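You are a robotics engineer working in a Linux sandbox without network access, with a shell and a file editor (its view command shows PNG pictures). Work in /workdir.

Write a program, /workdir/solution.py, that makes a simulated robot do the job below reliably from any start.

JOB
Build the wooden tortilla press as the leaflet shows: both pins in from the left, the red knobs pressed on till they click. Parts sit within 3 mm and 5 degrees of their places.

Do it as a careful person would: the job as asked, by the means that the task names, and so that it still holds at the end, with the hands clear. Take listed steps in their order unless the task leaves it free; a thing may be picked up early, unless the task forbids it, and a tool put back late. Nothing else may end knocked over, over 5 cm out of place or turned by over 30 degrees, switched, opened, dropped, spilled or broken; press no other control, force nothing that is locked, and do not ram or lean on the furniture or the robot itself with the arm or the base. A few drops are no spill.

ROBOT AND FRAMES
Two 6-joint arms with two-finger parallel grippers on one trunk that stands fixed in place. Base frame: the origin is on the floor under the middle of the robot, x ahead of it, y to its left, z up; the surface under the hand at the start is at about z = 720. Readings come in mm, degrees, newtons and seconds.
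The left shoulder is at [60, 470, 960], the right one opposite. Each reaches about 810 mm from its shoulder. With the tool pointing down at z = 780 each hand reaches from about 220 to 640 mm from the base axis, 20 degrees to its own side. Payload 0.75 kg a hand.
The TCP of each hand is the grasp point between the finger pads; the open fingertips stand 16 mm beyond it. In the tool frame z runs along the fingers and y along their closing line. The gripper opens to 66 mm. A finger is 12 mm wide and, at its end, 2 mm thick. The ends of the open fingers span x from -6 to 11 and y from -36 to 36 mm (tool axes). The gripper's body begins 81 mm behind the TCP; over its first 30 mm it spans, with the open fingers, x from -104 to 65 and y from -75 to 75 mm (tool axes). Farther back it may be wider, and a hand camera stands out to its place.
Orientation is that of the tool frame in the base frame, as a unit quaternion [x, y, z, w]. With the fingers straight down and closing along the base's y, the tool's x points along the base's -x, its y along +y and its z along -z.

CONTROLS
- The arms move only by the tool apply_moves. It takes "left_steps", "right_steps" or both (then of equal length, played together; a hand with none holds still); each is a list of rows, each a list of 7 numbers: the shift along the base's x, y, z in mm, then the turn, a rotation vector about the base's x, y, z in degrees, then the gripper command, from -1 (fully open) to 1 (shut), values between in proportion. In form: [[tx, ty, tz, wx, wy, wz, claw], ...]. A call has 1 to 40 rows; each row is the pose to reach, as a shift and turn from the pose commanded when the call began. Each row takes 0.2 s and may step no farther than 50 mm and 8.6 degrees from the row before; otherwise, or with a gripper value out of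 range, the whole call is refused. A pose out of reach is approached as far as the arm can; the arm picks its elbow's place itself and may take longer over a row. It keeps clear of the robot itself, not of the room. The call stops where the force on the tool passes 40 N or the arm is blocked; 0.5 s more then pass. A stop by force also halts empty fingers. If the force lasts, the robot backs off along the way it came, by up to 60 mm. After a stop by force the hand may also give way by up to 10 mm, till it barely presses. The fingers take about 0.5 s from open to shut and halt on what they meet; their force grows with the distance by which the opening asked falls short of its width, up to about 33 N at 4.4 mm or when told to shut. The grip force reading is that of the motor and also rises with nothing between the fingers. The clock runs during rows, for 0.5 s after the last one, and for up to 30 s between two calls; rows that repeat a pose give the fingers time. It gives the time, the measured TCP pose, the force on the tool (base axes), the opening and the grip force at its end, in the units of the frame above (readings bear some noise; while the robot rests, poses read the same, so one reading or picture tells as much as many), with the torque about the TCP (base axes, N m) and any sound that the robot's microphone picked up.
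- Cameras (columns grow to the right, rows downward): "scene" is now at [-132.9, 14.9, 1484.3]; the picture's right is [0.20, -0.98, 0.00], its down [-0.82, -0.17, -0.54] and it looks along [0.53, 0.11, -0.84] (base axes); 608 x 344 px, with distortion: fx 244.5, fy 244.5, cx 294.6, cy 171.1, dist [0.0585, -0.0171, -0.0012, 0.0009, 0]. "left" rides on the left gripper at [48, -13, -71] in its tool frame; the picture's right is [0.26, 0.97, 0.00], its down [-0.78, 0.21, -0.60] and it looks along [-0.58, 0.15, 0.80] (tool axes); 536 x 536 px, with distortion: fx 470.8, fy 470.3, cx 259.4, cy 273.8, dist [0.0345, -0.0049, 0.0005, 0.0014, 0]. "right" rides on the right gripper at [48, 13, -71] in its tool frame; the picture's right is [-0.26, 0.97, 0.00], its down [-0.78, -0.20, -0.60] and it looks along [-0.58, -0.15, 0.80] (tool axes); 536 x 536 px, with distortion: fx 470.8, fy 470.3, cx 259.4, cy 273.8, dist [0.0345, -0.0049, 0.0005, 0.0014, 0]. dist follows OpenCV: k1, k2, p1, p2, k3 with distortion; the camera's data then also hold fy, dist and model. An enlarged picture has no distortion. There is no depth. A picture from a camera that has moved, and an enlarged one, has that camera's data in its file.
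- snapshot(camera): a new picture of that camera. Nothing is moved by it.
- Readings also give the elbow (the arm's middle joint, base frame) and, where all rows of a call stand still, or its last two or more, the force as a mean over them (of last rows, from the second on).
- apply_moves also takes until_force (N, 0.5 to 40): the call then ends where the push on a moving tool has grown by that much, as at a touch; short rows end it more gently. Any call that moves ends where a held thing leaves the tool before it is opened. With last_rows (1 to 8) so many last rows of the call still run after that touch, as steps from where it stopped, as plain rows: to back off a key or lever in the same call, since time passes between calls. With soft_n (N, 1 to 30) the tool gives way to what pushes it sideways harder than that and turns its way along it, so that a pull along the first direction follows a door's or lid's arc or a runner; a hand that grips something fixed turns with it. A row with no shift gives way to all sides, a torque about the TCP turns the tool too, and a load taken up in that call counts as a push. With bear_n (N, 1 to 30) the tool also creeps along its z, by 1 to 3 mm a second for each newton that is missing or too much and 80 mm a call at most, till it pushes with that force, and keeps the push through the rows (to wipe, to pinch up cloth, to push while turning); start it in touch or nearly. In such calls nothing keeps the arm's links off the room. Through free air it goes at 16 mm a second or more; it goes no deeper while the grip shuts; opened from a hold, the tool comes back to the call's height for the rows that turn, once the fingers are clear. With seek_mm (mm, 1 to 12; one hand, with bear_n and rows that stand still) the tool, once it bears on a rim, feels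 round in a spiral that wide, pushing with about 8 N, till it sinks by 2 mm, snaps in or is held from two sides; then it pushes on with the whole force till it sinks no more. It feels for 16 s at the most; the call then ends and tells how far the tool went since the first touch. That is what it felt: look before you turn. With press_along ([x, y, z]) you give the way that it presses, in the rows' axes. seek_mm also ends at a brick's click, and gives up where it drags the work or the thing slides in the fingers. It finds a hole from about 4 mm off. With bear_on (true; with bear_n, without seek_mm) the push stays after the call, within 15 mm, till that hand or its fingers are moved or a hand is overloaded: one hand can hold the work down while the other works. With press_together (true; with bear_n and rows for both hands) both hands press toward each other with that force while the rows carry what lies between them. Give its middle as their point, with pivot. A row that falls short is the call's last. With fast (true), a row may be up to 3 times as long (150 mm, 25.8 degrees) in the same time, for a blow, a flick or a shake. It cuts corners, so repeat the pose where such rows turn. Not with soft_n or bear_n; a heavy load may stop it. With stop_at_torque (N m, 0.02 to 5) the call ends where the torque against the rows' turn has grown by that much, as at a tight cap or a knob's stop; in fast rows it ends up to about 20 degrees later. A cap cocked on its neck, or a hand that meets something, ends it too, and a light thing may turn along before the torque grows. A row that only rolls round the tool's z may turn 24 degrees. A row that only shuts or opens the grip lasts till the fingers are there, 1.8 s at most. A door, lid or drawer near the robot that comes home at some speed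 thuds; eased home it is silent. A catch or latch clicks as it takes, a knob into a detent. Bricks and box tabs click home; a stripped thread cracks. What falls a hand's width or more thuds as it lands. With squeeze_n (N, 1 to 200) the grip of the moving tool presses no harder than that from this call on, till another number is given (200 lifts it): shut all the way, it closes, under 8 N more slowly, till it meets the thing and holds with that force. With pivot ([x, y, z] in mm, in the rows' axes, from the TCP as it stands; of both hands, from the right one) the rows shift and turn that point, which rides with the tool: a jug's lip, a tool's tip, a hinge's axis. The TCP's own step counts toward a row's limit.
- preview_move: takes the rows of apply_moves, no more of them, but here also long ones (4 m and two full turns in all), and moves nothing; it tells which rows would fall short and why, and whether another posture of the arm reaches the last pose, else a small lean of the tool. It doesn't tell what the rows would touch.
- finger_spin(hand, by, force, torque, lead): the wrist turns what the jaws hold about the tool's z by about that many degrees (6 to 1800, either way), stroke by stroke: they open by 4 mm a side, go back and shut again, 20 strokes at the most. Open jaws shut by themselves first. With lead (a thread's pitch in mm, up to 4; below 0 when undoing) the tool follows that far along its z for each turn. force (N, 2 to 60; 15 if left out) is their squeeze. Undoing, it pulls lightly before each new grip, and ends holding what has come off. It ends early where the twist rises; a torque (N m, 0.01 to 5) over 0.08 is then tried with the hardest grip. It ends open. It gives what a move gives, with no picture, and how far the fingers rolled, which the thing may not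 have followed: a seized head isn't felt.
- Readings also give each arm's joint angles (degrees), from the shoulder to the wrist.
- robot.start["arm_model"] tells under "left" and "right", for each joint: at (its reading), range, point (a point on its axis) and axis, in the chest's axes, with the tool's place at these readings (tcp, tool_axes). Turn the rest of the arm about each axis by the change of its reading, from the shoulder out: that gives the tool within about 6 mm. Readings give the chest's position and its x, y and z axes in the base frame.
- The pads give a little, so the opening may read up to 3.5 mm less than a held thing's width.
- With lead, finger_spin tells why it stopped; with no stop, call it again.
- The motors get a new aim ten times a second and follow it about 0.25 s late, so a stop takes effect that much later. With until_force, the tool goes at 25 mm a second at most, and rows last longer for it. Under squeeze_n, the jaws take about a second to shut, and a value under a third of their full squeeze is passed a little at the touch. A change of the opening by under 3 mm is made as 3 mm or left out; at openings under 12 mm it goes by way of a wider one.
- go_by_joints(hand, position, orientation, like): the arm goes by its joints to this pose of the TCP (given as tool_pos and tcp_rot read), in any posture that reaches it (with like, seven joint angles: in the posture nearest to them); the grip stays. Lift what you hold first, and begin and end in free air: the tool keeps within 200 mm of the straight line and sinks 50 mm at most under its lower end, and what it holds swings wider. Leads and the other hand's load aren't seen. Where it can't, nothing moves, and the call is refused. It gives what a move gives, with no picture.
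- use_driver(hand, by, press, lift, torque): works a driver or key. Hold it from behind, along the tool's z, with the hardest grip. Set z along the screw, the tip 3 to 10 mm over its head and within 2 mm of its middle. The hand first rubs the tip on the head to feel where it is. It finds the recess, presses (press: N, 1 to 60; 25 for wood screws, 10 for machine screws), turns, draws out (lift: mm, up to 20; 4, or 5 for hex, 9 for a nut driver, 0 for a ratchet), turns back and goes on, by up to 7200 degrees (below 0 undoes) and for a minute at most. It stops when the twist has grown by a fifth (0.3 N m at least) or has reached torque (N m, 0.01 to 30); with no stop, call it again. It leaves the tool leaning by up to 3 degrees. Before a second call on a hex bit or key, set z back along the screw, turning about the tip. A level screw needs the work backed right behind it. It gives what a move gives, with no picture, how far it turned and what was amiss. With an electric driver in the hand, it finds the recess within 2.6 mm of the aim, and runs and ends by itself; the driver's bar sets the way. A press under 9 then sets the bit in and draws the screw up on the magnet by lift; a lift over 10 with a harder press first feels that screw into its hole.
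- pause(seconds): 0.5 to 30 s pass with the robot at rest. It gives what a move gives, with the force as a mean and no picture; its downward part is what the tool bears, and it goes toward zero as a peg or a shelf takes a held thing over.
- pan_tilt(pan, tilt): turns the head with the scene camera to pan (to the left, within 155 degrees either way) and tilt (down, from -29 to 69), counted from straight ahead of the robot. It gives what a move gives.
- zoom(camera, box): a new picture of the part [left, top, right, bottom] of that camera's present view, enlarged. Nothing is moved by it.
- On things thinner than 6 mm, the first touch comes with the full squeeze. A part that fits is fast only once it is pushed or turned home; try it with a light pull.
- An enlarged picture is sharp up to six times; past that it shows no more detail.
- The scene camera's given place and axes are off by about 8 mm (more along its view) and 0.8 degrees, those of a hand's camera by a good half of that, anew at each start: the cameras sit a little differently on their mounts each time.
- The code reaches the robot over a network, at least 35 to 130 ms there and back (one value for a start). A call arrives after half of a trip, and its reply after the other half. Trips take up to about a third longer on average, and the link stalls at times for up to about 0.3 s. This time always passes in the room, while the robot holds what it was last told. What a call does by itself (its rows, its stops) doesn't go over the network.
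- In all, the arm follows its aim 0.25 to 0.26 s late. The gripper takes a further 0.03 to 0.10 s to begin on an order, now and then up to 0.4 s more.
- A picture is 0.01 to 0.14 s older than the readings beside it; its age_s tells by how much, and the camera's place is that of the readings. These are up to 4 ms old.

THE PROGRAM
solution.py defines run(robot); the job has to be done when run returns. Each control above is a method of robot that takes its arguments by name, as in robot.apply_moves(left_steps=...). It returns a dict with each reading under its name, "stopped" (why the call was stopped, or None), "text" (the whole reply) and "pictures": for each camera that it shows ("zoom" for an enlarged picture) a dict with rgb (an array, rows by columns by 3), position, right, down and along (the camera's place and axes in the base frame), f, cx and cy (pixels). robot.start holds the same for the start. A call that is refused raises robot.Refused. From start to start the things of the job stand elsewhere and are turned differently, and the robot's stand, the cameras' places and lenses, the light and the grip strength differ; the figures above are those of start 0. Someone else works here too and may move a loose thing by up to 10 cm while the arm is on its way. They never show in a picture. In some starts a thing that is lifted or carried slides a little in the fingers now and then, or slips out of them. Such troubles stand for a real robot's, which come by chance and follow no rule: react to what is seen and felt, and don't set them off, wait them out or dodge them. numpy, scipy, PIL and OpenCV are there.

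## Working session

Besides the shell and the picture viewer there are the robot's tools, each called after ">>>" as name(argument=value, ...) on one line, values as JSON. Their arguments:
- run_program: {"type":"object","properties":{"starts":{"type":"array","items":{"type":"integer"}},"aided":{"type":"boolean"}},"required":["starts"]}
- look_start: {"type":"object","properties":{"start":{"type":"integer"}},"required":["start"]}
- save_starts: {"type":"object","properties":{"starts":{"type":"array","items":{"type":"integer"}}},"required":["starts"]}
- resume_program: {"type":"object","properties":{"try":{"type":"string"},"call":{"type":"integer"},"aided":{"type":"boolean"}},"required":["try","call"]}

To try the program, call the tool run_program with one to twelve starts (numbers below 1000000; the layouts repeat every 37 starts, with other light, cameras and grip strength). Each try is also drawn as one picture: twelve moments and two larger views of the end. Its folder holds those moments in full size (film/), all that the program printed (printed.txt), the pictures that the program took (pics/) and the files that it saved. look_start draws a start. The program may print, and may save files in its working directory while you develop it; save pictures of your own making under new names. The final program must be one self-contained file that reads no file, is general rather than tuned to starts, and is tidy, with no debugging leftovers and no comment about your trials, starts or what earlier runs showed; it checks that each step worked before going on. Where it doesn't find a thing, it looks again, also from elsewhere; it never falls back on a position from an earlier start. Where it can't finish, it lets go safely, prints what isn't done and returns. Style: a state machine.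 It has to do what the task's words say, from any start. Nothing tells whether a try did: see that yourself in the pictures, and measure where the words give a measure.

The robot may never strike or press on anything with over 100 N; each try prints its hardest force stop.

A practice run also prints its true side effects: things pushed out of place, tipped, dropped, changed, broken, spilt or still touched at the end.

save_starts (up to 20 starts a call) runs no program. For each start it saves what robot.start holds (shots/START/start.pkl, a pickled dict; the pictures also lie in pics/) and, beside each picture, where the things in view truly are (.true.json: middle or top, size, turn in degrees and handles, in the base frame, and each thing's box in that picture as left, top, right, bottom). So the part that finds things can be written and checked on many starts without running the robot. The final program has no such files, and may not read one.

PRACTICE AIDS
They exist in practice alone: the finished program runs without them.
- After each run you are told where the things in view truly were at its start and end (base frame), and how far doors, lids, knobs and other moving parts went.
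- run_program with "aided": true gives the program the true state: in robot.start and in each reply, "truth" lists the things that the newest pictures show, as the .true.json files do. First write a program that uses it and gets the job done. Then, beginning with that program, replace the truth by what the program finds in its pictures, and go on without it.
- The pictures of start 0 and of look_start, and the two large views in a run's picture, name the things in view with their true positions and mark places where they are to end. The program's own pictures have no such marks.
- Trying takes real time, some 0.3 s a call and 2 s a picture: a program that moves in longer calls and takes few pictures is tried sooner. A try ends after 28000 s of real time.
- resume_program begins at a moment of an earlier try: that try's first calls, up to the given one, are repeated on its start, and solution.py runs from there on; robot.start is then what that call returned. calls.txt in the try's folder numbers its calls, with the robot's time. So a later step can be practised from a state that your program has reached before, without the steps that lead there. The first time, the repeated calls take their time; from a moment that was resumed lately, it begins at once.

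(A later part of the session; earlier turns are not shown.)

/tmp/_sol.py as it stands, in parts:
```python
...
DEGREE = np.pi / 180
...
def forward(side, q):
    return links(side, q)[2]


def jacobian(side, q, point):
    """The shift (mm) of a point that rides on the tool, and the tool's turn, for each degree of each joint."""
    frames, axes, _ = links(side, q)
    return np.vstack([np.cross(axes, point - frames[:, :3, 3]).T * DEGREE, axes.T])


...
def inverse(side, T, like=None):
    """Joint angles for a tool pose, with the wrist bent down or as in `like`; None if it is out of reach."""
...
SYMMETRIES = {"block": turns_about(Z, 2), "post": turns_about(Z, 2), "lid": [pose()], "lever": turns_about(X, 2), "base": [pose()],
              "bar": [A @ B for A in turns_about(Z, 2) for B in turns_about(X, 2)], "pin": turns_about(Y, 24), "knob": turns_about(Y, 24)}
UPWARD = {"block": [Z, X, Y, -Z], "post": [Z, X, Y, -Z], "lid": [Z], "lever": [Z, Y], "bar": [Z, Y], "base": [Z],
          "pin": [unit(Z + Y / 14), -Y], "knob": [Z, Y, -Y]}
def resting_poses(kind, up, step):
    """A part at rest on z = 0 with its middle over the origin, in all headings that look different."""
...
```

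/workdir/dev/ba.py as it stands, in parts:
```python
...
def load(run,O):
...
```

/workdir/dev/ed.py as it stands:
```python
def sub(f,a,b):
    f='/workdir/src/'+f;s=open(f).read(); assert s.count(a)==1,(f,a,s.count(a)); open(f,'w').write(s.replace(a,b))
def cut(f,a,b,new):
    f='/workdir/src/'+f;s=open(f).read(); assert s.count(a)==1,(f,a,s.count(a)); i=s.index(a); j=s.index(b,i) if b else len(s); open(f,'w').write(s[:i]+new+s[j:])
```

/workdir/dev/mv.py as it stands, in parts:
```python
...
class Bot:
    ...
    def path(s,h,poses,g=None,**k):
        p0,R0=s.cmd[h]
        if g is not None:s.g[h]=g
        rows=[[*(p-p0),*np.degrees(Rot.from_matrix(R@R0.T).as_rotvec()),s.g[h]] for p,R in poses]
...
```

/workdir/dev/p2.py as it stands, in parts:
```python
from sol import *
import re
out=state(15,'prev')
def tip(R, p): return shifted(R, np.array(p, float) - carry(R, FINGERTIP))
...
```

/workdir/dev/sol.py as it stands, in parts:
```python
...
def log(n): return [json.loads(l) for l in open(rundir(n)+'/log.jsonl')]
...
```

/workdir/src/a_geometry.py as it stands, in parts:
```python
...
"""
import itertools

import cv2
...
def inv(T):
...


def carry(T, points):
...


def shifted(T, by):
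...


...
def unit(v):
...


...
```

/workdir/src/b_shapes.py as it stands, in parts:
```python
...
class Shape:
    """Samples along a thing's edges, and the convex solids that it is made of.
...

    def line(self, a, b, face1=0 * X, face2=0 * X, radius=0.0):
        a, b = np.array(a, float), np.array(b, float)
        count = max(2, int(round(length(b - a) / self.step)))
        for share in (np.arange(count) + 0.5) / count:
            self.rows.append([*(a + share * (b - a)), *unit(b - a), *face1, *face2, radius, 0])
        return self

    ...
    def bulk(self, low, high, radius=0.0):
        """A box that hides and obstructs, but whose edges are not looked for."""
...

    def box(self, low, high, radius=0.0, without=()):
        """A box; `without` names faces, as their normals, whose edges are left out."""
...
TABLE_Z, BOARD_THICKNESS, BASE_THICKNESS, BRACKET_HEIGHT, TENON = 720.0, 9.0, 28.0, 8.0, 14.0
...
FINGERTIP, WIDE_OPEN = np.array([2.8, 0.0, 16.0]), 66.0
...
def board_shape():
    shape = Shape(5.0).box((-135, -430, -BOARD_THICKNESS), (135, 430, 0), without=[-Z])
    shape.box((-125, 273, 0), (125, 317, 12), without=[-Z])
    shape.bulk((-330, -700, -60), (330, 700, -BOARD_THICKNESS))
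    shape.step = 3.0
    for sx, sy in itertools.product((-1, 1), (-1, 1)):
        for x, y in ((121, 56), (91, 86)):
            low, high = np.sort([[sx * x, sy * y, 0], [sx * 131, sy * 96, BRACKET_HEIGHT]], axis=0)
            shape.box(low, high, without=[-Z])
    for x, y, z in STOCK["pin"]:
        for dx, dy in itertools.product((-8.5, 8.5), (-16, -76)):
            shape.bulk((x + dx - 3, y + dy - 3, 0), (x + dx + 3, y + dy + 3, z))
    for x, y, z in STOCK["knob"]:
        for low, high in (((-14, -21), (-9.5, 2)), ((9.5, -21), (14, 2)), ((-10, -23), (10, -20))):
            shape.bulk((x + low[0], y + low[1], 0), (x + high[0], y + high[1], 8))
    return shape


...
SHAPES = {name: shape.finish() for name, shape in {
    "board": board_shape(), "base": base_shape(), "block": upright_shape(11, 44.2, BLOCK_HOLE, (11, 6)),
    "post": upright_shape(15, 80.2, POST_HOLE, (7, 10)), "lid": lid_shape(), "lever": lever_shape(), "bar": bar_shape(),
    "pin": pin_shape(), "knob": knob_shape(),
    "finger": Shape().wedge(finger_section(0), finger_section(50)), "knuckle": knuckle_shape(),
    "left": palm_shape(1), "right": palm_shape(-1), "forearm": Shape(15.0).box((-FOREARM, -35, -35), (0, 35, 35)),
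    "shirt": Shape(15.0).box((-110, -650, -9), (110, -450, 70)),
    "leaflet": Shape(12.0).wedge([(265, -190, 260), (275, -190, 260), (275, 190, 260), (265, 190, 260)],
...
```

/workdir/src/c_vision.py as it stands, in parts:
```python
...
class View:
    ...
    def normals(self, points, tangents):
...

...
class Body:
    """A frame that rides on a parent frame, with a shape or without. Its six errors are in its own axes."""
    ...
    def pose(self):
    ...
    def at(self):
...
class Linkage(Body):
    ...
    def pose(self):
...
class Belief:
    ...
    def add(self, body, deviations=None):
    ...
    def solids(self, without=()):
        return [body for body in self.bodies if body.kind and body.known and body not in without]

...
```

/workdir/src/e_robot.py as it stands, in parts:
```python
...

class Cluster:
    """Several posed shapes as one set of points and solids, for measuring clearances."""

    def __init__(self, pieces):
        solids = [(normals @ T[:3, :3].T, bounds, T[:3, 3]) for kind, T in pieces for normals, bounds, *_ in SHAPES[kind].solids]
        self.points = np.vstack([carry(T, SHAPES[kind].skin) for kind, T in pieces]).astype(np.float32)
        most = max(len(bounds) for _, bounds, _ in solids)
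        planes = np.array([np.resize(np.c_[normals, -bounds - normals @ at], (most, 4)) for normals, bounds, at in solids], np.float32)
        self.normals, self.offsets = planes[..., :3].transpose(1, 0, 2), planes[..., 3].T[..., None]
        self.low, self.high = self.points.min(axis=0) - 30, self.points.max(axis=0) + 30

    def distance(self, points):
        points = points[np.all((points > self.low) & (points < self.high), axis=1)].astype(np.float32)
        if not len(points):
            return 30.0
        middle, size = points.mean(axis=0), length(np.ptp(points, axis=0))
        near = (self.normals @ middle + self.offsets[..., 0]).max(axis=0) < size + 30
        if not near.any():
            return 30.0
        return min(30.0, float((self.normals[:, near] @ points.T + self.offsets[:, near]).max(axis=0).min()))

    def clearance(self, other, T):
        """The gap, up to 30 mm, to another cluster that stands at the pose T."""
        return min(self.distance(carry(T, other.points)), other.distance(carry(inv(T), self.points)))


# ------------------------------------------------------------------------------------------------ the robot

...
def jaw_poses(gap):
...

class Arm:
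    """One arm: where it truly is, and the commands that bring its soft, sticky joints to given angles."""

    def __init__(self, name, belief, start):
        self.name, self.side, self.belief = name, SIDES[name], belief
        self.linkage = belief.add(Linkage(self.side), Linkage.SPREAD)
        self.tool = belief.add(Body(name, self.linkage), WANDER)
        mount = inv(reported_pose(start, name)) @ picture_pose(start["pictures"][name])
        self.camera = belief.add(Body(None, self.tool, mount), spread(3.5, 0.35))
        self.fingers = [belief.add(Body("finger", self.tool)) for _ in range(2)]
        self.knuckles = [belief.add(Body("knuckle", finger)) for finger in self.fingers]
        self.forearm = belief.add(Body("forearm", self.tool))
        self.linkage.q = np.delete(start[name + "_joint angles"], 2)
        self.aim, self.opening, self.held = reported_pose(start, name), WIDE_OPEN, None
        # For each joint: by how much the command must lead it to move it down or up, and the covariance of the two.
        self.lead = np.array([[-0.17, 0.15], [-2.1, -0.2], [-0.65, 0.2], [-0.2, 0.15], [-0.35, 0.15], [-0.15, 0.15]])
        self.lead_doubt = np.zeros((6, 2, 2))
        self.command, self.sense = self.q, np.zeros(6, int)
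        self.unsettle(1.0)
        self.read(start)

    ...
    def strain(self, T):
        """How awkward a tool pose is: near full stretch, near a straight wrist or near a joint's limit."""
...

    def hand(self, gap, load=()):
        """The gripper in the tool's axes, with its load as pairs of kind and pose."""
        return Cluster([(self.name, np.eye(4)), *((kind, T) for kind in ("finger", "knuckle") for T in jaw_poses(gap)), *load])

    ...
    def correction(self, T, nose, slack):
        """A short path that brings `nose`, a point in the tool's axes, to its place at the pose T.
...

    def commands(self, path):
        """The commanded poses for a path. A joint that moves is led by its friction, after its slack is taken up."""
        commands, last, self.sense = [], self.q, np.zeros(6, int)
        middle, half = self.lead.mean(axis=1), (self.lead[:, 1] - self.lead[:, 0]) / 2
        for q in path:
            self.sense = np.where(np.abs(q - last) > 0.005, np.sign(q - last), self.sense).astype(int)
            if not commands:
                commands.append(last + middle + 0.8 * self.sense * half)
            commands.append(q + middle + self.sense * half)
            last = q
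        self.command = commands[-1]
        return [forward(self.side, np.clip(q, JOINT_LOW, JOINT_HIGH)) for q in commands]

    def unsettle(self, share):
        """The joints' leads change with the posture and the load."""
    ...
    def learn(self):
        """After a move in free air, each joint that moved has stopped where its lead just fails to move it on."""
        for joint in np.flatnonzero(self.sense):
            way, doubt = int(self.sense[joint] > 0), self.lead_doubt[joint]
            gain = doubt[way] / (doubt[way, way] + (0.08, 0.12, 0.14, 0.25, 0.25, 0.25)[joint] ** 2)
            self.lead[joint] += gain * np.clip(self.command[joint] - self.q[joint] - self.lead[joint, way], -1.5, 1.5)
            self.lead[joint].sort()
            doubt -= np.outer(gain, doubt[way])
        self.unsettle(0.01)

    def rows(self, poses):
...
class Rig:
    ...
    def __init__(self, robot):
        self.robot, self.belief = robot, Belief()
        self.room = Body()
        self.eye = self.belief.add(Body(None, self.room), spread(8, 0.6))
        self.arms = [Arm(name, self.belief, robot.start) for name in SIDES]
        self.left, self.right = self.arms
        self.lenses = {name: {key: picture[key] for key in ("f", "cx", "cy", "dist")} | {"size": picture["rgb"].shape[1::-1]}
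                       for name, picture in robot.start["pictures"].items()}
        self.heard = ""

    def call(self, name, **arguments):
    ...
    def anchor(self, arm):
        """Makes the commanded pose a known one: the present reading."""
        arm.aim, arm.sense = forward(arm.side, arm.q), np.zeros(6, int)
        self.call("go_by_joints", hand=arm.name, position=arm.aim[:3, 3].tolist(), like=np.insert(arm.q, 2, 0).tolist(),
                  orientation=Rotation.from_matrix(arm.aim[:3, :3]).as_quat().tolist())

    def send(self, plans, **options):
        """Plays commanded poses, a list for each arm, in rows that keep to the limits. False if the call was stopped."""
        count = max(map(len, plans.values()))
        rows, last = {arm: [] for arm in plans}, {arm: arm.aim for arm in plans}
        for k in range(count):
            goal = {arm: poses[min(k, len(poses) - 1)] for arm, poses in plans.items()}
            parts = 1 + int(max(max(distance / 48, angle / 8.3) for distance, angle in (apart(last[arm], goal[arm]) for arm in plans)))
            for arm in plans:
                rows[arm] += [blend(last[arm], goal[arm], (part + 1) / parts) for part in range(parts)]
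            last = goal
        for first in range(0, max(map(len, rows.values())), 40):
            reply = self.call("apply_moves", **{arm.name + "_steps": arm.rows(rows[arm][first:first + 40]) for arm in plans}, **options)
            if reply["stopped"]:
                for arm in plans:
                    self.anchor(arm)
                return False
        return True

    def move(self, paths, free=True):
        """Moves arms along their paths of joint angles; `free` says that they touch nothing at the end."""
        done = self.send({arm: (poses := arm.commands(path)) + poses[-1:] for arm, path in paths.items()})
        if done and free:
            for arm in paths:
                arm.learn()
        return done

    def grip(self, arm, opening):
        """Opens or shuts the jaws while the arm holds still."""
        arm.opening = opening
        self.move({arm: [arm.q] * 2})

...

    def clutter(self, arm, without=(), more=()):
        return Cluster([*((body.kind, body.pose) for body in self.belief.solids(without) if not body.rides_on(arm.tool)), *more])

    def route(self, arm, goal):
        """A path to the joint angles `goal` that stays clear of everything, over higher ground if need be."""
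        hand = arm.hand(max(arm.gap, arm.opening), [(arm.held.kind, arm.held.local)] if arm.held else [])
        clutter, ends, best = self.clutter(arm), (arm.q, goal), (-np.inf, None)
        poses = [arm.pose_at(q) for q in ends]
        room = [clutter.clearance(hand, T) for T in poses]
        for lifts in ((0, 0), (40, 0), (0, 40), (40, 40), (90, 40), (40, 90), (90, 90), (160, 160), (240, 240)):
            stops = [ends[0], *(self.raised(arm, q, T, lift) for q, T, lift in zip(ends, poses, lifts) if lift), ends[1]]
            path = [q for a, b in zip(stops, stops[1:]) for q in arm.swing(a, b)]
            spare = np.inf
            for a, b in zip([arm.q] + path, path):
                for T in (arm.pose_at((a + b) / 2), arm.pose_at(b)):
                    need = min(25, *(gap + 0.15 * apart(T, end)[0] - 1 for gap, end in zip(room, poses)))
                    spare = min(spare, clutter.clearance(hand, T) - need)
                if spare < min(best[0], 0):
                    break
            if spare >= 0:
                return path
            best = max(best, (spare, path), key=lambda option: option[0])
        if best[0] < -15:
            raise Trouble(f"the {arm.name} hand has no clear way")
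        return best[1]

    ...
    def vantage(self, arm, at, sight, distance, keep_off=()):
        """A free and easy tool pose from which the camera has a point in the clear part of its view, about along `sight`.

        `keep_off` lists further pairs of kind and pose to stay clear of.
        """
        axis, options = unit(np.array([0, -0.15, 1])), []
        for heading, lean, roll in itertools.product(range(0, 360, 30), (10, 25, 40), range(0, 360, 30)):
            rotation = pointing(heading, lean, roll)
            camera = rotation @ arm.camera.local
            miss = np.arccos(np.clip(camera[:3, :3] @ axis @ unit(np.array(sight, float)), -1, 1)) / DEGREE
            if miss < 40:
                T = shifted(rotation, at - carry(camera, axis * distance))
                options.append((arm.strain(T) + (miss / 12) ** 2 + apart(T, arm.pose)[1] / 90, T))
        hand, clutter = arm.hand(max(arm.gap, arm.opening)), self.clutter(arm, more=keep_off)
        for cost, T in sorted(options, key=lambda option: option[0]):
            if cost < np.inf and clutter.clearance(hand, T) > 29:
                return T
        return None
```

```bash
cd /workdir/dev; cut -c1-520 ../runs/016_start1/dev.txt; sed -i 's/state(15/state(16/' p2.py; python3 p2.py; python3 - <<'E'
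import json
for s in range(20):
    T=json.load(open('/workdir/shots/%d/pics/000_scene.true.json'%s))['things']; print(s,[t['centre'][:2] for t in T if 'base' in t['name'] or 'board' in t['name']][:1],end='; ')
E
```

```text
  11    22 settled [390 -30 750] tip [389.9 -29.5 748.9] F [-2.2  4.5 -8. ] d [0.01, -2.73, -0.3, 0.05, -0.33, 0.02]
  14    26 settled [393 -32 747] tip [393.6 -32.4 746.8] F [-10.7  17.2   4.4] d [0.01, -0.45, -0.42, -0.02, -0.24, -0.01]
  18    31 settled [390 -30 744] tip [390.  -29.6 744.6] F [ 2.2 -0.7 -8.3] d [0.1, -2.91, -0.68, 0.32, -0.18, -0.36]
  19    34 touch tip [390.7 -31.6 721.7] F [-11.9  16.2  11.8] d [-0.17, 0.3, -0.82, 0.33, -0.46, -0.16]
  20    35 press (0, 0, -5) tip [390.7 -31.5 721.7] F [  9.3 -13.6   3.7] d [0.04, -0.5, 0.33, -0.18, 0.38, 0.21]
  21    36 press (0, 0, -10) tip [390.6 -31.4 721.9] F [  8.8 -13.3   8.8] d [0.04, 0.75, 0.91, -0.14, 0.91, 0.25]
  22    38 press (0, 0, -15) tip [390.6 -31.3 721.9] F [ 10.  -14.   14.6] d [0.05, 1.95, 1.57, -0.14, 1.39, 0.25]
  23    39 STOP stopped in row 3 (left hand): the force on the tool passed its limit at 40 N (the readings are from after the stop); the commanded pose is now the mea
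  24    39 press (0, 0, -20) tip [391.3 -30.5 721.8] F [-0.1  1.4  8.4] d [0.0, -0.0, -0.01, -0.19, 0.0, 0.09]
  31    50 settled [400 -20 750] tip [399.7 -19.5 749.1] F [-12.6  10.5   7.6] d [0.01, -0.39, -0.5, 0.46, -0.1, -0.39]
  32    52 settled [403 -22 747] tip [403.7 -21.5 746.7] F [-11.2  10.1   7.1] d [-0.03, -0.38, -0.52, 0.09, -0.0, -0.06]
  35    55 settled [400 -20 744] tip [400.5 -20.1 744.4] F [ 5.4 -5.8 -2.7] d [0.01, -1.58, 0.23, 0.43, -0.1, -0.19]
  36    58 touch tip [403.5 -21.8 723.1] F [-12.3  14.3  15.9] d [-0.01, 0.45, -0.47, 0.6, -0.19, -0.8]
  37    59 press (0, 0, -5) tip [403.4 -21.9 723. ] F [ 4.7 -4.6  4.6] d [-0.01, -0.38, 0.47, -0.17, -0.29, -0.17]
  38    61 press (0, 0, -10) tip [403.  -21.7 723.2] F [-0.5 -3.7 11.3] d [-0.04, 0.91, 0.89, -0.77, -0.47, -0.48]
  39    62 press (0, 0, -15) tip [403.  -21.7 723.1] F [ 10.  -12.2  18.6] d [-0.08, 2.13, 1.35, -1.7, -0.56, 0.21]
  40    63 press (0, 0, -20) tip [403.1 -21.6 723.2] F [ 7.5 -9.7 24.8] d [-0.15, 3.38, 1.96, -1.79, -0.63, -0.48]
  41    65 press (7, 0, -20) tip [403.3 -21.7 722.8] F [-5.2 -3.  27.2] d [-1.65, 2.95, 1.23, -1.2, -1.81, -1.01]
  42    66 press (-7, 0, -20) tip [401.5 -21.5 723.3] F [ 19.6 -15.9  24.4] d [1.27, 3.87, 2.59, -2.2, 0.49, 0.43]
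  43    68 press (0, 7, -20) tip [401.7 -21.4 723. ] F [ 13.3 -22.5  26.2] d [-1.17, 3.93, 2.49, -2.41, -1.12, -0.21]
  44    69 press (0, -7, -20) tip [401.7 -21.6 723. ] F [-2.6  7.7 28. ] d [0.7, 3.01, 1.1, -0.92, -0.18, -0.67]
  45    70 press (0, 0, -20) tip [401.7 -21.5 723. ] F [ 3.2 -6.6 28.9] d [-0.26, 3.48, 1.84, -1.43, -0.62, -0.41]
  46    72 press (0, 0, -12) tip [401.7 -21.5 723. ] F [ 0.7 -3.  18.8] d [-0.26, 1.58, 0.82, -0.87, -0.15, -0.21]
  47    73 press (0, 0, -5) tip [402.3 -21.1 722.9] F [-0.9  3.4  9.6] d [-0.08, -0.19, 0.2, 0.27, -0.17, -0.22]
  49    80 t: 82.8
left_tool_pos: [205.2, 106.8, 760.9]
left_tcp_rot: [0.0, 1.0, 0.017, -0.007]
left_contact_force: [6.4, -13.9, -5.7]
left_moment: [0.42, 0.18, -0.12]
left_finger_gap: 0.0
left_grip_force: 0.0
left_joint angles: [68.2, 30.5, 0.0, 108.9, 0.0, 42.8, 68.2]
left_elbow: [135.9, 281.1, 1188.0]
left hand out of reach, approached as far as the arm can: row 10 (row 10: the arm would meet the robot's body; short by 13.0 mm and 0.0 degrees)
right_tool_pos: [328.9, -470.4, 992.0]
right_tcp_rot: [0.002, 1.0, -0.002, 0.008]
right_contact_force: [0.4, 1.0, 0.3]
right_moment: [0.02, 0.03, -0.02]
right_f
  49    80 t: 83.9
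left_tool_pos: [243.1, 103.2, 772.4]
left_tcp_rot: [0.0, 1.0, 0.005, -0.003]
left_contact_force: [-7.0, 12.4, 2.1]
left_mean force: [-6.12, 11.59, 2.52]
left_moment: [-0.36, -0.22, -0.03]
left_finger_gap: 0.0
left_grip_force: 0.1
left_joint angles: [63.5, 30.6, 0.0, 105.5, 0.1, 44.6, 63.4]
l
21 0 0 90 739 26  meet the robot's body x 253 clear 3.0 3.0 [-11.6 -75.  -81. ]
21 0 0 90 745 27  meet the robot's body x 253 clear 9.0 9.0 [-11.6 -75.  -81. ]
21 0 -4 90 739 28  meet the robot's body x 247 clear 7.5 8.0 [-11.6 -75.  -81. ]
21 0 -4 90 745 35  meet the robot's body x 211 clear -7.0 0.0 [ 22.78 -36.75 -44.5 ]
21 0 -8 90 739 31  meet the robot's body x 229 clear 10.7 11.5 [-30.   -67.83 -81.  ]
21 0 -8 90 745 36  meet the robot's body x 205 clear -6.4 0.0 [ 18.25 -32.33 -33.07]
0 -90 15 -90 741 30  meet the robot's body x 236 clear -5.8 0.0 [ 72.  -18.5 -73. ]
0 -90 15 -90 748 31  meet the robot's body x 231 clear 1.2 1.2 [ 72.  -1. -73.]
0 -90 15 90 741 34  meet the robot's body x 218 clear 1.2 1.2 [-34.    11.17 -62.  ]
0 -90 15 90 748 36  meet the robot's body x 208 clear -8.8 0.0 [-30.   -67.83 -81.  ]
0 -90 25 -90 741 29  meet the robot's body x 239 clear -10.2 0.0 [ 72.  -18.5 -73. ]
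0 -90 25 -90 748 30  meet the robot's body x 234 clear -3.9 0.0 [ 72.  -1. -73.]
0 -90 25 90 741 20  meet the robot's body x 284 clear 7.1 7.1 [-104.  -25. -105.]
0 -90 25 90 748 33  meet the robot's body x 218 clear 1.1 1.2 [-34.    11.17 -62.  ]
0 -90 35 -90 741 29  meet the robot's body x 240 clear -9.2 0.0 [ 72.  -18.5 -73. ]
0 -90 35 -90 748 29  meet the robot's body x 239 clear -10.2 0.0 [ 72.  -18.5 -73. ]
0 -90 35 90 741 3 (1 is at the shoulder) x 376 clear 30.0 89.2 [-104.  -18. -105.]
0 -90 35 90 748 3 (1 is at the shoulder) x 374 clear 30.0 87.2 [-104.  -25. -105.]
0 [[585.0, 10.0]]; 1 [[585.0, 10.0]]; 2 [[535.0, -40.0]]; 3 [[535.0, 10.0]]; 4 [[585.0, 10.0]]; 5 [[535.0, -40.0]]; 6 [[535.0, 10.0]]; 7 [[535.0, -40.0]]; 8 [[585.0, 10.0]]; 9 [[585.0, 10.0]]; 10 [[585.0, -40.0]]; 11 [[585.0, 10.0]]; 12 [[535.0, -40.0]]; 13 []; 14 [[585.0, 10.0]]; 15 [[535.0, -40.0]]; 16 [[535.0, 10.0]]; 17 [[585.0, 10.0]]; 18 [[535.0, -40.0]]; 19 [[535.0, 10.0]]; 
```

```bash
cd /workdir/dev; cat > k1.py <<'E'
from sol import *
L=log(16)
for rng in ((19,23),(36,47)):
    D=[];Tf=[];Tm=[];Q=[]
    for r in L:
        if not rng[0]<=r['n']<=rng[1] or r['stopped']: continue
        a=r['arms']['left']; q=np.array(a['q']); aim=np.array(a['aim']); c=inverse(1,aim,q)
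        T=forward(1,q); J=jacobian(1,q,T[:3,3])
        F=r.get('left_mean force',r['left_contact_force'])
        D.append(c-q);Tf.append(J[:3].T@np.array(F)/DEGREE/1000);Tm.append(J[3:].T@np.array(r['left_moment']));Q.append(q)
    D=np.array(D);Tf=np.array(Tf);Tm=np.array(Tm)
    for j in range(6):
        t=Tf[:,j]+Tm[:,j]
        p=np.polyfit(D[:,j],t,1); print(j,p,'res',np.std(t-np.polyval(p,D[:,j])).round(3),'span',np.ptp(t).round(2),'moved',np.ptp(np.array(Q)[:,j]).round(2))
print([r['stopped'] for r in L if r['stopped']])
E
python3 k1.py
```

```text
0 [-1.53 -0.05] res 0.099 span 0.45 moved 0.04
1 [-3.75 -4.97] res 2.302 span 10.88 moved 0.06
2 [-6.63 -2.15] res 0.889 span 15.83 moved 0.1
3 [0.04 0.01] res 0.038 span 0.11 moved 0.19
4 [-4.42  0.55] res 0.722 span 8.27 moved 0.05
5 [0.19 0.01] res 0.038 span 0.12 moved 0.24
0 [-2.51 -0.22] res 0.735 span 8.31 moved 0.3
1 [-3.89 -4.7 ] res 0.894 span 17.86 moved 0.33
2 [-6.42 -0.43] res 0.935 span 19.56 moved 0.61
3 [-1.28  0.46] res 0.211 span 4.06 moved 1.16
4 [-1.6   0.08] res 1.001 span 5.56 moved 1.0
5 [-0.31 -0.12] res 0.107 span 0.53 moved 1.39
['stopped in row 3 (left hand): the force on the tool passed its limit at 40 N (the readings are from after the stop); the commanded pose is now the measured one']
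```

```bash
cd /workdir; python3 - <<'E'
import sys; sys.path.insert(0,'dev')
from ed import *
sub('a_geometry.py','import itertools\n','import enum\nimport functools\nimport itertools\nfrom typing import NamedTuple\n')
sub('b_shapes.py','shape.bulk((-330, -700, -60), (330, 700, -BOARD_THICKNESS))','shape.bulk((-420, -700, -60), (330, 700, -BOARD_THICKNESS))')
sub('b_shapes.py','''    "shirt": Shape''','''    "platform": Shape(15.0).box((-60, -620, 775), (180, 620, 838), without=[-X, -Z]),
    "shirt": Shape''')
cut('e_robot.py','class Cluster:','# ------------------------------------------------------------------------------------------------ the robot','''MARGINS = {"knuckle": 3, "left": 7, "right": 7, "forearm": 10, "leaflet": 15, "shirt": 10, "platform": 2}


class Cluster:
    """Several posed shapes as one set of points and solids, for measuring clearances. Rough models get a margin."""

    def __init__(self, pieces):
        solids = [np.c_[normals @ T[:3, :3].T, -bounds - MARGINS.get(kind, 0) - normals @ T[:3, :3].T @ T[:3, 3]]
                  for kind, T in pieces for normals, bounds, *_ in SHAPES[kind].solids]
        planes = np.array([np.resize(solid, (max(map(len, solids)), 4)) for solid in solids], np.float32)
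        self.normals, self.offsets = planes[..., :3].transpose(1, 0, 2), planes[..., 3].T[..., None]
        self.points = np.vstack([carry(T, SHAPES[kind].skin) for kind, T in pieces]).astype(np.float32)
        self.margins = np.concatenate([np.full(len(SHAPES[kind].skin), MARGINS.get(kind, 0), np.float32) for kind, _ in pieces])
        self.low, self.high = self.points.min(axis=0) - 45, self.points.max(axis=0) + 45

    def distance(self, other, T):
        points = carry(T, other.points).astype(np.float32)
        close = np.all((points > self.low) & (points < self.high), axis=1)
        if not close.any():
            return 30.0
        points, margins = points[close], other.margins[close]
        middle, half = (points.max(axis=0) + points.min(axis=0)) / 2, np.ptp(points, axis=0) / 2
        near = (self.normals @ middle - np.abs(self.normals) @ half + self.offsets[..., 0]).max(axis=0) < 40
        gaps = (self.normals[:, near] @ points.T + self.offsets[:, near]).max(axis=0) - margins
        return float(gaps.min(initial=30.0))

    def clearance(self, other, T):
        """The gap, up to 30 mm, to another cluster that stands at the pose T."""
        return min(self.distance(other, T), other.distance(self, inv(T)))


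''')
sub('e_robot.py','''class Arm:
''','''def hand_pieces(name, gap):
    return [(name, np.eye(4)), *((kind, T) for kind in ("finger", "knuckle") for T in jaw_poses(gap))]


@functools.cache
def empty_hand(name, gap):
    return Cluster(hand_pieces(name, gap))


class Arm:
''')
sub('e_robot.py','''to given angles."""

    def __init__(self, name, belief, start):''','''to given angles."""

    # For each joint: by how much the command must usually lead it to move it down or up, and its N m for each degree.
    LEAD = np.array([[-0.17, 0.15], [-2.3, -0.2], [-0.65, 0.2], [-0.2, 0.15], [-0.35, 0.15], [-0.15, 0.15]])
    STIFFNESS = np.array([3.25, 3.25, 3.4, 1.2, 1.2, 0.5])

    def __init__(self, name, belief, start):''')
cut('e_robot.py','        # For each joint: by how much the command must lead it','        self.command, self.sense','''        self.lead, self.lead_doubt = self.LEAD.copy(), np.zeros((6, 2, 2))
''')
cut('e_robot.py','    def hand(self, gap, load=()):','    def line(self','''    def hand(self):
        """The gripper with its load, in the tool's axes."""
        load = [(self.held.kind, self.held.local)] if self.held else []
        return Cluster(hand_pieces(self.name, max(self.gap, self.opening)) + load)

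''')
cut('e_robot.py','    def commands(self, path):','        for q in path:','''    def circling(self, nose, way, radius):
        """A path that takes the nose round its present place, across `way`, in a spiral that widens and narrows again."""
        steer = np.linalg.inv(jacobian(self.side, self.q, carry(self.pose, nose))[:3, :3])
        across = unit(np.cross(way, X if abs(way[0]) < 0.7 else Y))
        return [self.q + np.r_[steer @ carry(pose(turn=way * 36 * k), across) * radius * min(k / 14, 1, (30 - k) / 5), 0, 0, 0]
                for k in range(1, 31)]

    def commands(self, path, nose=FINGERTIP, force=0 * Z):
        """The commanded poses for a path along which the nose exerts a force.

        A joint that moves is led by its friction, after its slack is taken up.
        """
        commands, last, self.sense = [], self.q, np.zeros(6, int)
        torques = force @ jacobian(self.side, self.q, carry(self.pose, nose))[:3] / DEGREE / 1000
        middle, half = self.lead.mean(axis=1) + torques / self.STIFFNESS, (self.lead[:, 1] - self.lead[:, 0]) / 2
''')
sub('e_robot.py','''        self.unsettle(0.01)
''','''        self.lead = np.clip(self.lead, self.LEAD - 1.8, self.LEAD + 1.8)
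        self.unsettle(0.01)
''')
sub('e_robot.py','''        self.arms = [Arm(''','''        self.platform = self.belief.add(Body("platform", self.room))
        self.arms = [Arm(''')
cut('e_robot.py','        self.call("go_by_joints"','    def send(','''        try:
            self.call("go_by_joints", hand=arm.name, position=arm.aim[:3, 3].tolist(), like=np.insert(arm.q, 2, 0).tolist(),
                      orientation=Rotation.from_matrix(arm.aim[:3, :3]).as_quat().tolist())
        except self.robot.Refused:
            pass  # A call that was stopped leaves the command at the reading anyway.

''')
sub('e_robot.py','def send(self, plans, **options):','def send(self, plans):')
sub('e_robot.py','''for arm in plans}, **options)
            if reply["stopped"]:''','''for arm in plans})
            if reply["stopped"] or "out of reach" in reply["text"]:''')
sub('e_robot.py','False if the call was stopped.','False if they were cut short.')
cut('e_robot.py','    def move(self, paths, free=True):','    def grip(','''    def move(self, paths, pushes=None):
        """Moves arms along their paths of joint angles. `pushes` gives nose and force for those that are in touch."""
        pushes = pushes or {}
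        done = self.send({arm: (poses := arm.commands(path, *pushes.get(arm, ()))) + poses[-1:] for arm, path in paths.items()})
        for arm in paths:
            if done and arm not in pushes:
                arm.learn()
        return done

''')
cut('e_robot.py','    def clutter(self, arm','        clutter, ends, best','''    def press(self, goals, first, most, tolerance=0.8):
        """Brings noses to their places against resistance; `goals` gives each arm's pose, nose and way.

        The force added rises from `first` to `most` newtons as needed. Gives the distance that is still lacking.
        """
        forces = dict.fromkeys(goals, first)
        while True:
            done = self.move({arm: arm.correction(T, nose, 1.5) for arm, (T, nose, _) in goals.items()},
                             {arm: (nose, forces[arm] * way) for arm, (_, nose, way) in goals.items()})
            lacking = {arm: (carry(T, nose) - carry(arm.pose, nose)) @ way for arm, (T, nose, way) in goals.items()}
            behind = [arm for arm in goals if lacking[arm] > tolerance]
            if not done or not behind or any(forces[arm] >= most for arm in behind):
                return max(lacking.values())
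            for arm in behind:
                forces[arm] = min(most, forces[arm] + np.clip(0.8 * lacking[arm], 1, 4))

    def other(self, arm):
        return self.right if arm is self.left else self.left

    def clutter(self, without, more=()):
        """All solids but those that ride on the given bodies, and further pairs of kind and pose."""
        return Cluster([*((body.kind, body.pose) for body in self.belief.solids() if not any(map(body.rides_on, without))), *more])

    def route(self, arm, goal):
        """A path to the joint angles `goal` that stays clear of everything, over higher ground if need be."""
''')
sub('e_robot.py','clutter, ends, best = self.clutter(arm), (arm.q, goal)','hand, clutter, ends, best = arm.hand(), self.clutter([arm.tool]), (arm.q, goal)')
sub('e_robot.py','need = min(25,','need = min(20,')
sub('e_robot.py','hand, clutter = arm.hand(max(arm.gap, arm.opening)), self.clutter(arm, more=keep_off)','hand, clutter = arm.hand(), self.clutter([arm.tool], keep_off)')
sub('e_robot.py','clutter.clearance(hand, T) > 29','clutter.clearance(hand, T) > 22')
sub('c_vision.py','if body.kind and body.known and body not in without]','if body.kind and body.known and body not in without]')
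E
cat > src/g_grasps.py <<'E'


# ------------------------------------------------------------------------------------------------ planning grasps

# Where a part can be pinched: the closing axis, the width, the point between the pads, and how poor a hold that is.
GRIPS = {"block": [(X, 32, (0, 0, 28), 0), (Y, 22, (0, 0, 28), 0.5), (Z, 58, (0, 0, 15), 3)],
         "post": [(X, 32, (0, 0, 52), 0), (Y, 30, (0, 0, 48), 0.3)],
         "lid": [(Y, 40, (-11, 0, 29), 0)],
         "bar": [(Y, 32, (0, 0, 0), 0), (Y, 32, (22, 0, 0), 1.5), (Z, 14, (0, 0, 0), 1)],
         "lever": [(Y, 24, (0, 0, 0), 0), (Z, 24, (0, 0, 0), 1)],
         "pin": [(X, 22, (0, 8, 0), 0), (X, 10, (0, -25, 0), 2)],
         "knob": [(X, 22, (0, -10, 0), 0), (Y, 19, (0, -9.5, 0), 2)]}
# A loose part may be met a little askew, so that the jaws turn it as they shut: the tool's turn, and its cost.
SKEWS = [(0 * Z, 0), *((sign * turn, cost) for turn, cost in ((15 * Z, 2.5), (30 * Z, 6), (10 * X, 4)) for sign in (1, -1))]
LIFTS = [40 * Z, 18 * Z]


class Grasp:
    """The tool's pose in a part's axes, the width between the pads, and how poor a hold it is."""

    def __init__(self, T, width, cost=0.0, family=None):
        self.pose, self.width, self.cost, self.family = T, width, cost, family


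@functools.cache
def grasps(kind):
    found = []
    for (across, width, point, cost), sign, angle in itertools.product(GRIPS[kind], (1, -1), range(0, 360, 15)):
        T, along = pose(point), carry(pose(turn=angle * across), np.roll(across, 1))
        T[:3, :3] = np.c_[np.cross(sign * across, along), sign * across, along]
        family = len(found)
        found += [Grasp(T @ pose(depth * Z - FINGERTIP), width, cost + (11 - depth) / 5, family) for depth in (11, 8, 5.5, 3.5, 1.5)]
    return found


def standoff(kind, T):
    """How far the tool, at the pose T in a part's axes, has to draw back for the fingers to be well clear of the part."""
    points = carry(inv(T), SHAPES[kind].skin)
    return max(35.0, FINGERTIP[2] + 12 - points[np.abs(points[:, 0] - FINGERTIP[0]) < 20, 2].min(initial=0))


class Stance(NamedTuple):
    """An arm at a part: the part's pose, the tool's pose, and how wide the jaws can open there."""
    cost: float
    arm: Arm
    grasp: Grasp
    part: np.ndarray
    tool: np.ndarray
    opening: float


class Planner:
    """Finds grasps that suit a part both where it lies and where it has to go."""

    def __init__(self, rig, bench, part):
        self.bench, self.kind = bench, part.kind
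        self.clutter = rig.clutter([part, *(arm.tool for arm in rig.arms)])
        self.itself = Cluster([(part.kind, np.eye(4))])

    @staticmethod
    def effort(arm, T, offsets):
        lean = np.arccos(np.clip(-T[2, 2], -1, 1)) / DEGREE
        if lean > 72 or (strain := arm.strain(T)) == np.inf:
            return np.inf
        return (strain + arm.strain(shifted(T, offsets[0]))) / 2 + (lean / 50) ** 2

    def stance(self, arm, grasp, T, offsets, skews=SKEWS[:1]):
        """The best way to have the part at the pose T, or at one that looks the same, and to carry it by the offsets."""
        options, best = [], None
        for S, (turn, penalty) in itertools.product(SYMMETRIES[self.kind], skews):
            askew = grasp.pose @ pose(10 * Z, turn) @ pose(-10 * Z)
            options.append((penalty + self.effort(arm, T @ S @ askew, offsets), T @ S, askew))
        for cost, part, askew in sorted(options, key=lambda option: option[0])[:8]:
            tool, back = part @ askew, standoff(self.kind, askew)
            if cost >= (best.cost if best else np.inf) or arm.strain(tool @ pose(-back * Z)) == np.inf:
                continue
            for play in (14, 8) if np.allclose(askew, grasp.pose) else (30, 20):
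                opening = min(grasp.width + play, WIDE_OPEN)
                opened, shut = empty_hand(arm.name, opening), empty_hand(arm.name, grasp.width)
                checks = [(self.clutter, opened, tool), (self.itself, opened, askew),
                          *((self.clutter, opened, tool @ pose(-share * back * Z)) for share in (0.4, 1)),
                          *((self.clutter, shut, shifted(tool, offset)) for offset in offsets)]
                room = 30.0
                for cluster, hand, where in checks:
                    room = min(room, cluster.clearance(hand, where)) if room >= 1.8 else room
                total = cost + 0.6 * max(6 - room, 0)
                if room >= 1.8 and total < (best.cost if best else np.inf):
                    best = Stance(total, arm, grasp, part, tool, opening)
        return best

    def stances(self, arms, T, offsets, skews=SKEWS[:1]):
        found = (self.stance(arm, grasp, T, offsets, skews) for arm in arms for grasp in grasps(self.kind))
        return {(stance.arm, stance.grasp): stance for stance in found if stance}

    @staticmethod
    def blindness(stance, nose, way):
        """How badly the hand's camera sees the part's nose go in."""
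        camera = stance.tool @ stance.arm.camera.local
        sight = unit(carry(stance.part, nose) - camera[:3, 3])
        return 2 * max(abs(sight @ way) - 0.6, 0) + 1.5 * (sight @ camera[:3, 2] < 0.87)

    def direct(self, picks, places, nose, way):
        """The cost and the stance at the pick of the best grasp that serves at both ends."""
        options = [(pick.cost + pick.grasp.cost + places[key].cost + self.blindness(places[key], nose, way), pick)
                   for key, pick in picks.items() if key in places]
        return min(options, key=lambda option: option[0], default=(np.inf, None))

    def rests(self):
        """Poses on free spots of the table in which the part could wait for another grasp."""
        for x, y in ((350, 190), (350, -190), (340, 330), (340, -330)):
            for up in UPWARD[self.kind]:
                for T in resting_poses(self.kind, up, 30):
                    T = shifted(T, (x, y + self.bench.board.at[1], self.bench.board.at[2] - BOARD_THICKNESS))
                    if self.clutter.clearance(self.itself, shifted(T, 12 * Z)) > 10:
                        yield T

    def staged(self, picks, places):
        """The best way by a rest on the table: its cost, the stance at the pick and the stance at the rest."""
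        def shortlist(stances):
            ranked = sorted(stances, key=lambda stance: -stance.cost - stance.grasp.cost)
            return sorted({(stance.arm, stance.grasp.family): stance for stance in ranked}.values(),
                          key=lambda stance: stance.cost + stance.grasp.cost)[:12]

        def legs(stances, T):
            variants = [T @ S for S in SYMMETRIES[self.kind][::max(1, len(SYMMETRIES[self.kind]) // 8)]]
            return sorted(((stance.cost + stance.grasp.cost + min(self.effort(stance.arm, V @ stance.grasp.pose, LIFTS) for V in variants), stance)
                           for stance in stances), key=lambda leg: leg[0])

        def checked(options, T):
            for cost, stance in options[:6]:
                if cost < np.inf and (rest := self.stance(stance.arm, stance.grasp, T, LIFTS)):
                    return stance.cost + stance.grasp.cost + rest.cost, stance, rest
            return np.inf, None, None

        picks, places, best = shortlist(picks), shortlist(places), (np.inf, None, None)
        options = [(T, first, legs(places, T)) for T in self.rests() if picks and (first := legs(picks, T))[0][0] < np.inf]
        for T, first, second in sorted(options, key=lambda option: option[1][0][0] + option[2][0][0] if places else option[1][0][0]):
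            if first[0][0] + (second[0][0] if places else 0) >= best[0]:
                break
            cost, pick, rest = checked(first, T)
            cost += (checked(second, T)[0] if places else 0) + carry(T, SHAPES[self.kind].middle - 0 * Z)[2] / 20 - TABLE_Z / 20
            best = min(best, (cost, pick, rest), key=lambda option: option[0])
        return best
E
python3 - <<'E'
import json
T=json.load(open('/workdir/shots/1/pics/000_scene.true.json'))['things']
for t in T[:3]: print(t)
E
sed -n 1,200p dev/fnd.py | head -30
```

```text
{'name': 'hinge block', 'centre': [732.0, 252.0, 749.0], 'size': [22.0, 32.0, 58.0], 'yaw': -5.0, 'tilt': 0, 'foot_top_z': [720.0, 778.0], 'box': [211, 111, 219, 125]}
{'name': 'hinge block', 'centre': [619.0, 305.0, 758.0], 'size': [22.0, 32.0, 58.0], 'yaw': -90.0, 'tilt': 0, 'foot_top_z': [729.0, 787.0], 'box': [188, 129, 200, 145]}
{'name': 'lever post', 'centre': [551.0, 305.0, 776.0], 'size': [30.0, 32.0, 94.0], 'yaw': -90.0, 'tilt': 0, 'foot_top_z': [729.0, 823.0], 'box': [180, 136, 196, 160]}
from sol import *
def truthy(truth,kind,p):
    c=[t for t in truth if kind in t['name'].split()[-1]]
    if not c: return None
    t=min(c,key=lambda t:length(np.array(t['centre'])-p));return (p-t['centre']).round(1),t['yaw'],t['tilt']
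_rate=Search.rate;vals=[]
def rate(s,k,T,sh):
    r=_rate(s,k,T,sh)
    if len(sh)==1: vals.append('%.2f/%.1f'%(r[0][0],r[1][0]))
    return r
Search.rate=rate
ims=[]
job,views,bodies,a,k,truth=state(10,'_002');print({b.kind:round(x,2) for b,x in job.rig.look(views,bodies).items()})
for tag in sys.argv[2:]:
    if tag!='find0': job,views,truth=state(sys.argv[1],tag)
    else: truth=state(10,'find0')[2]
    bench=job.bench
    off=bench.board.at-([t for t in truth if 'base' in t['name']][0]['centre']-np.array([0,0,14]))
    parts=[p for p in sorted(bench.parts,key=lambda p:list(STOCK).index(p.kind)) if (tag=='find0')==(p.kind in('lid','lever','knob'))]
    for stage in (0,1,0):
      for part in parts:
        if part.known: continue
        t=time.time();c=carry(bench.board.pose,np.mean(STOCK[part.kind],axis=0) if part.kind in('lid','lever','knob','pin') else (30,370,0));vals.clear()
        ok=bench.find(part,views,c,60 if part.kind in('lid','lever','knob','pin') else 180) if stage else bench.find_in_stock(part,views)
        print(tag,stage,part.kind,ok,'%.1f s'%(time.time()-t),*((truthy(truth,part.kind,part.middle-off),part.pose[2,:3]) if ok else ()),*vals)
    ims+=[overlay(job.rig.belief,v,bench.things) for v in views]
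save('/workdir/m.png',ims,min(3,len(ims)))
```

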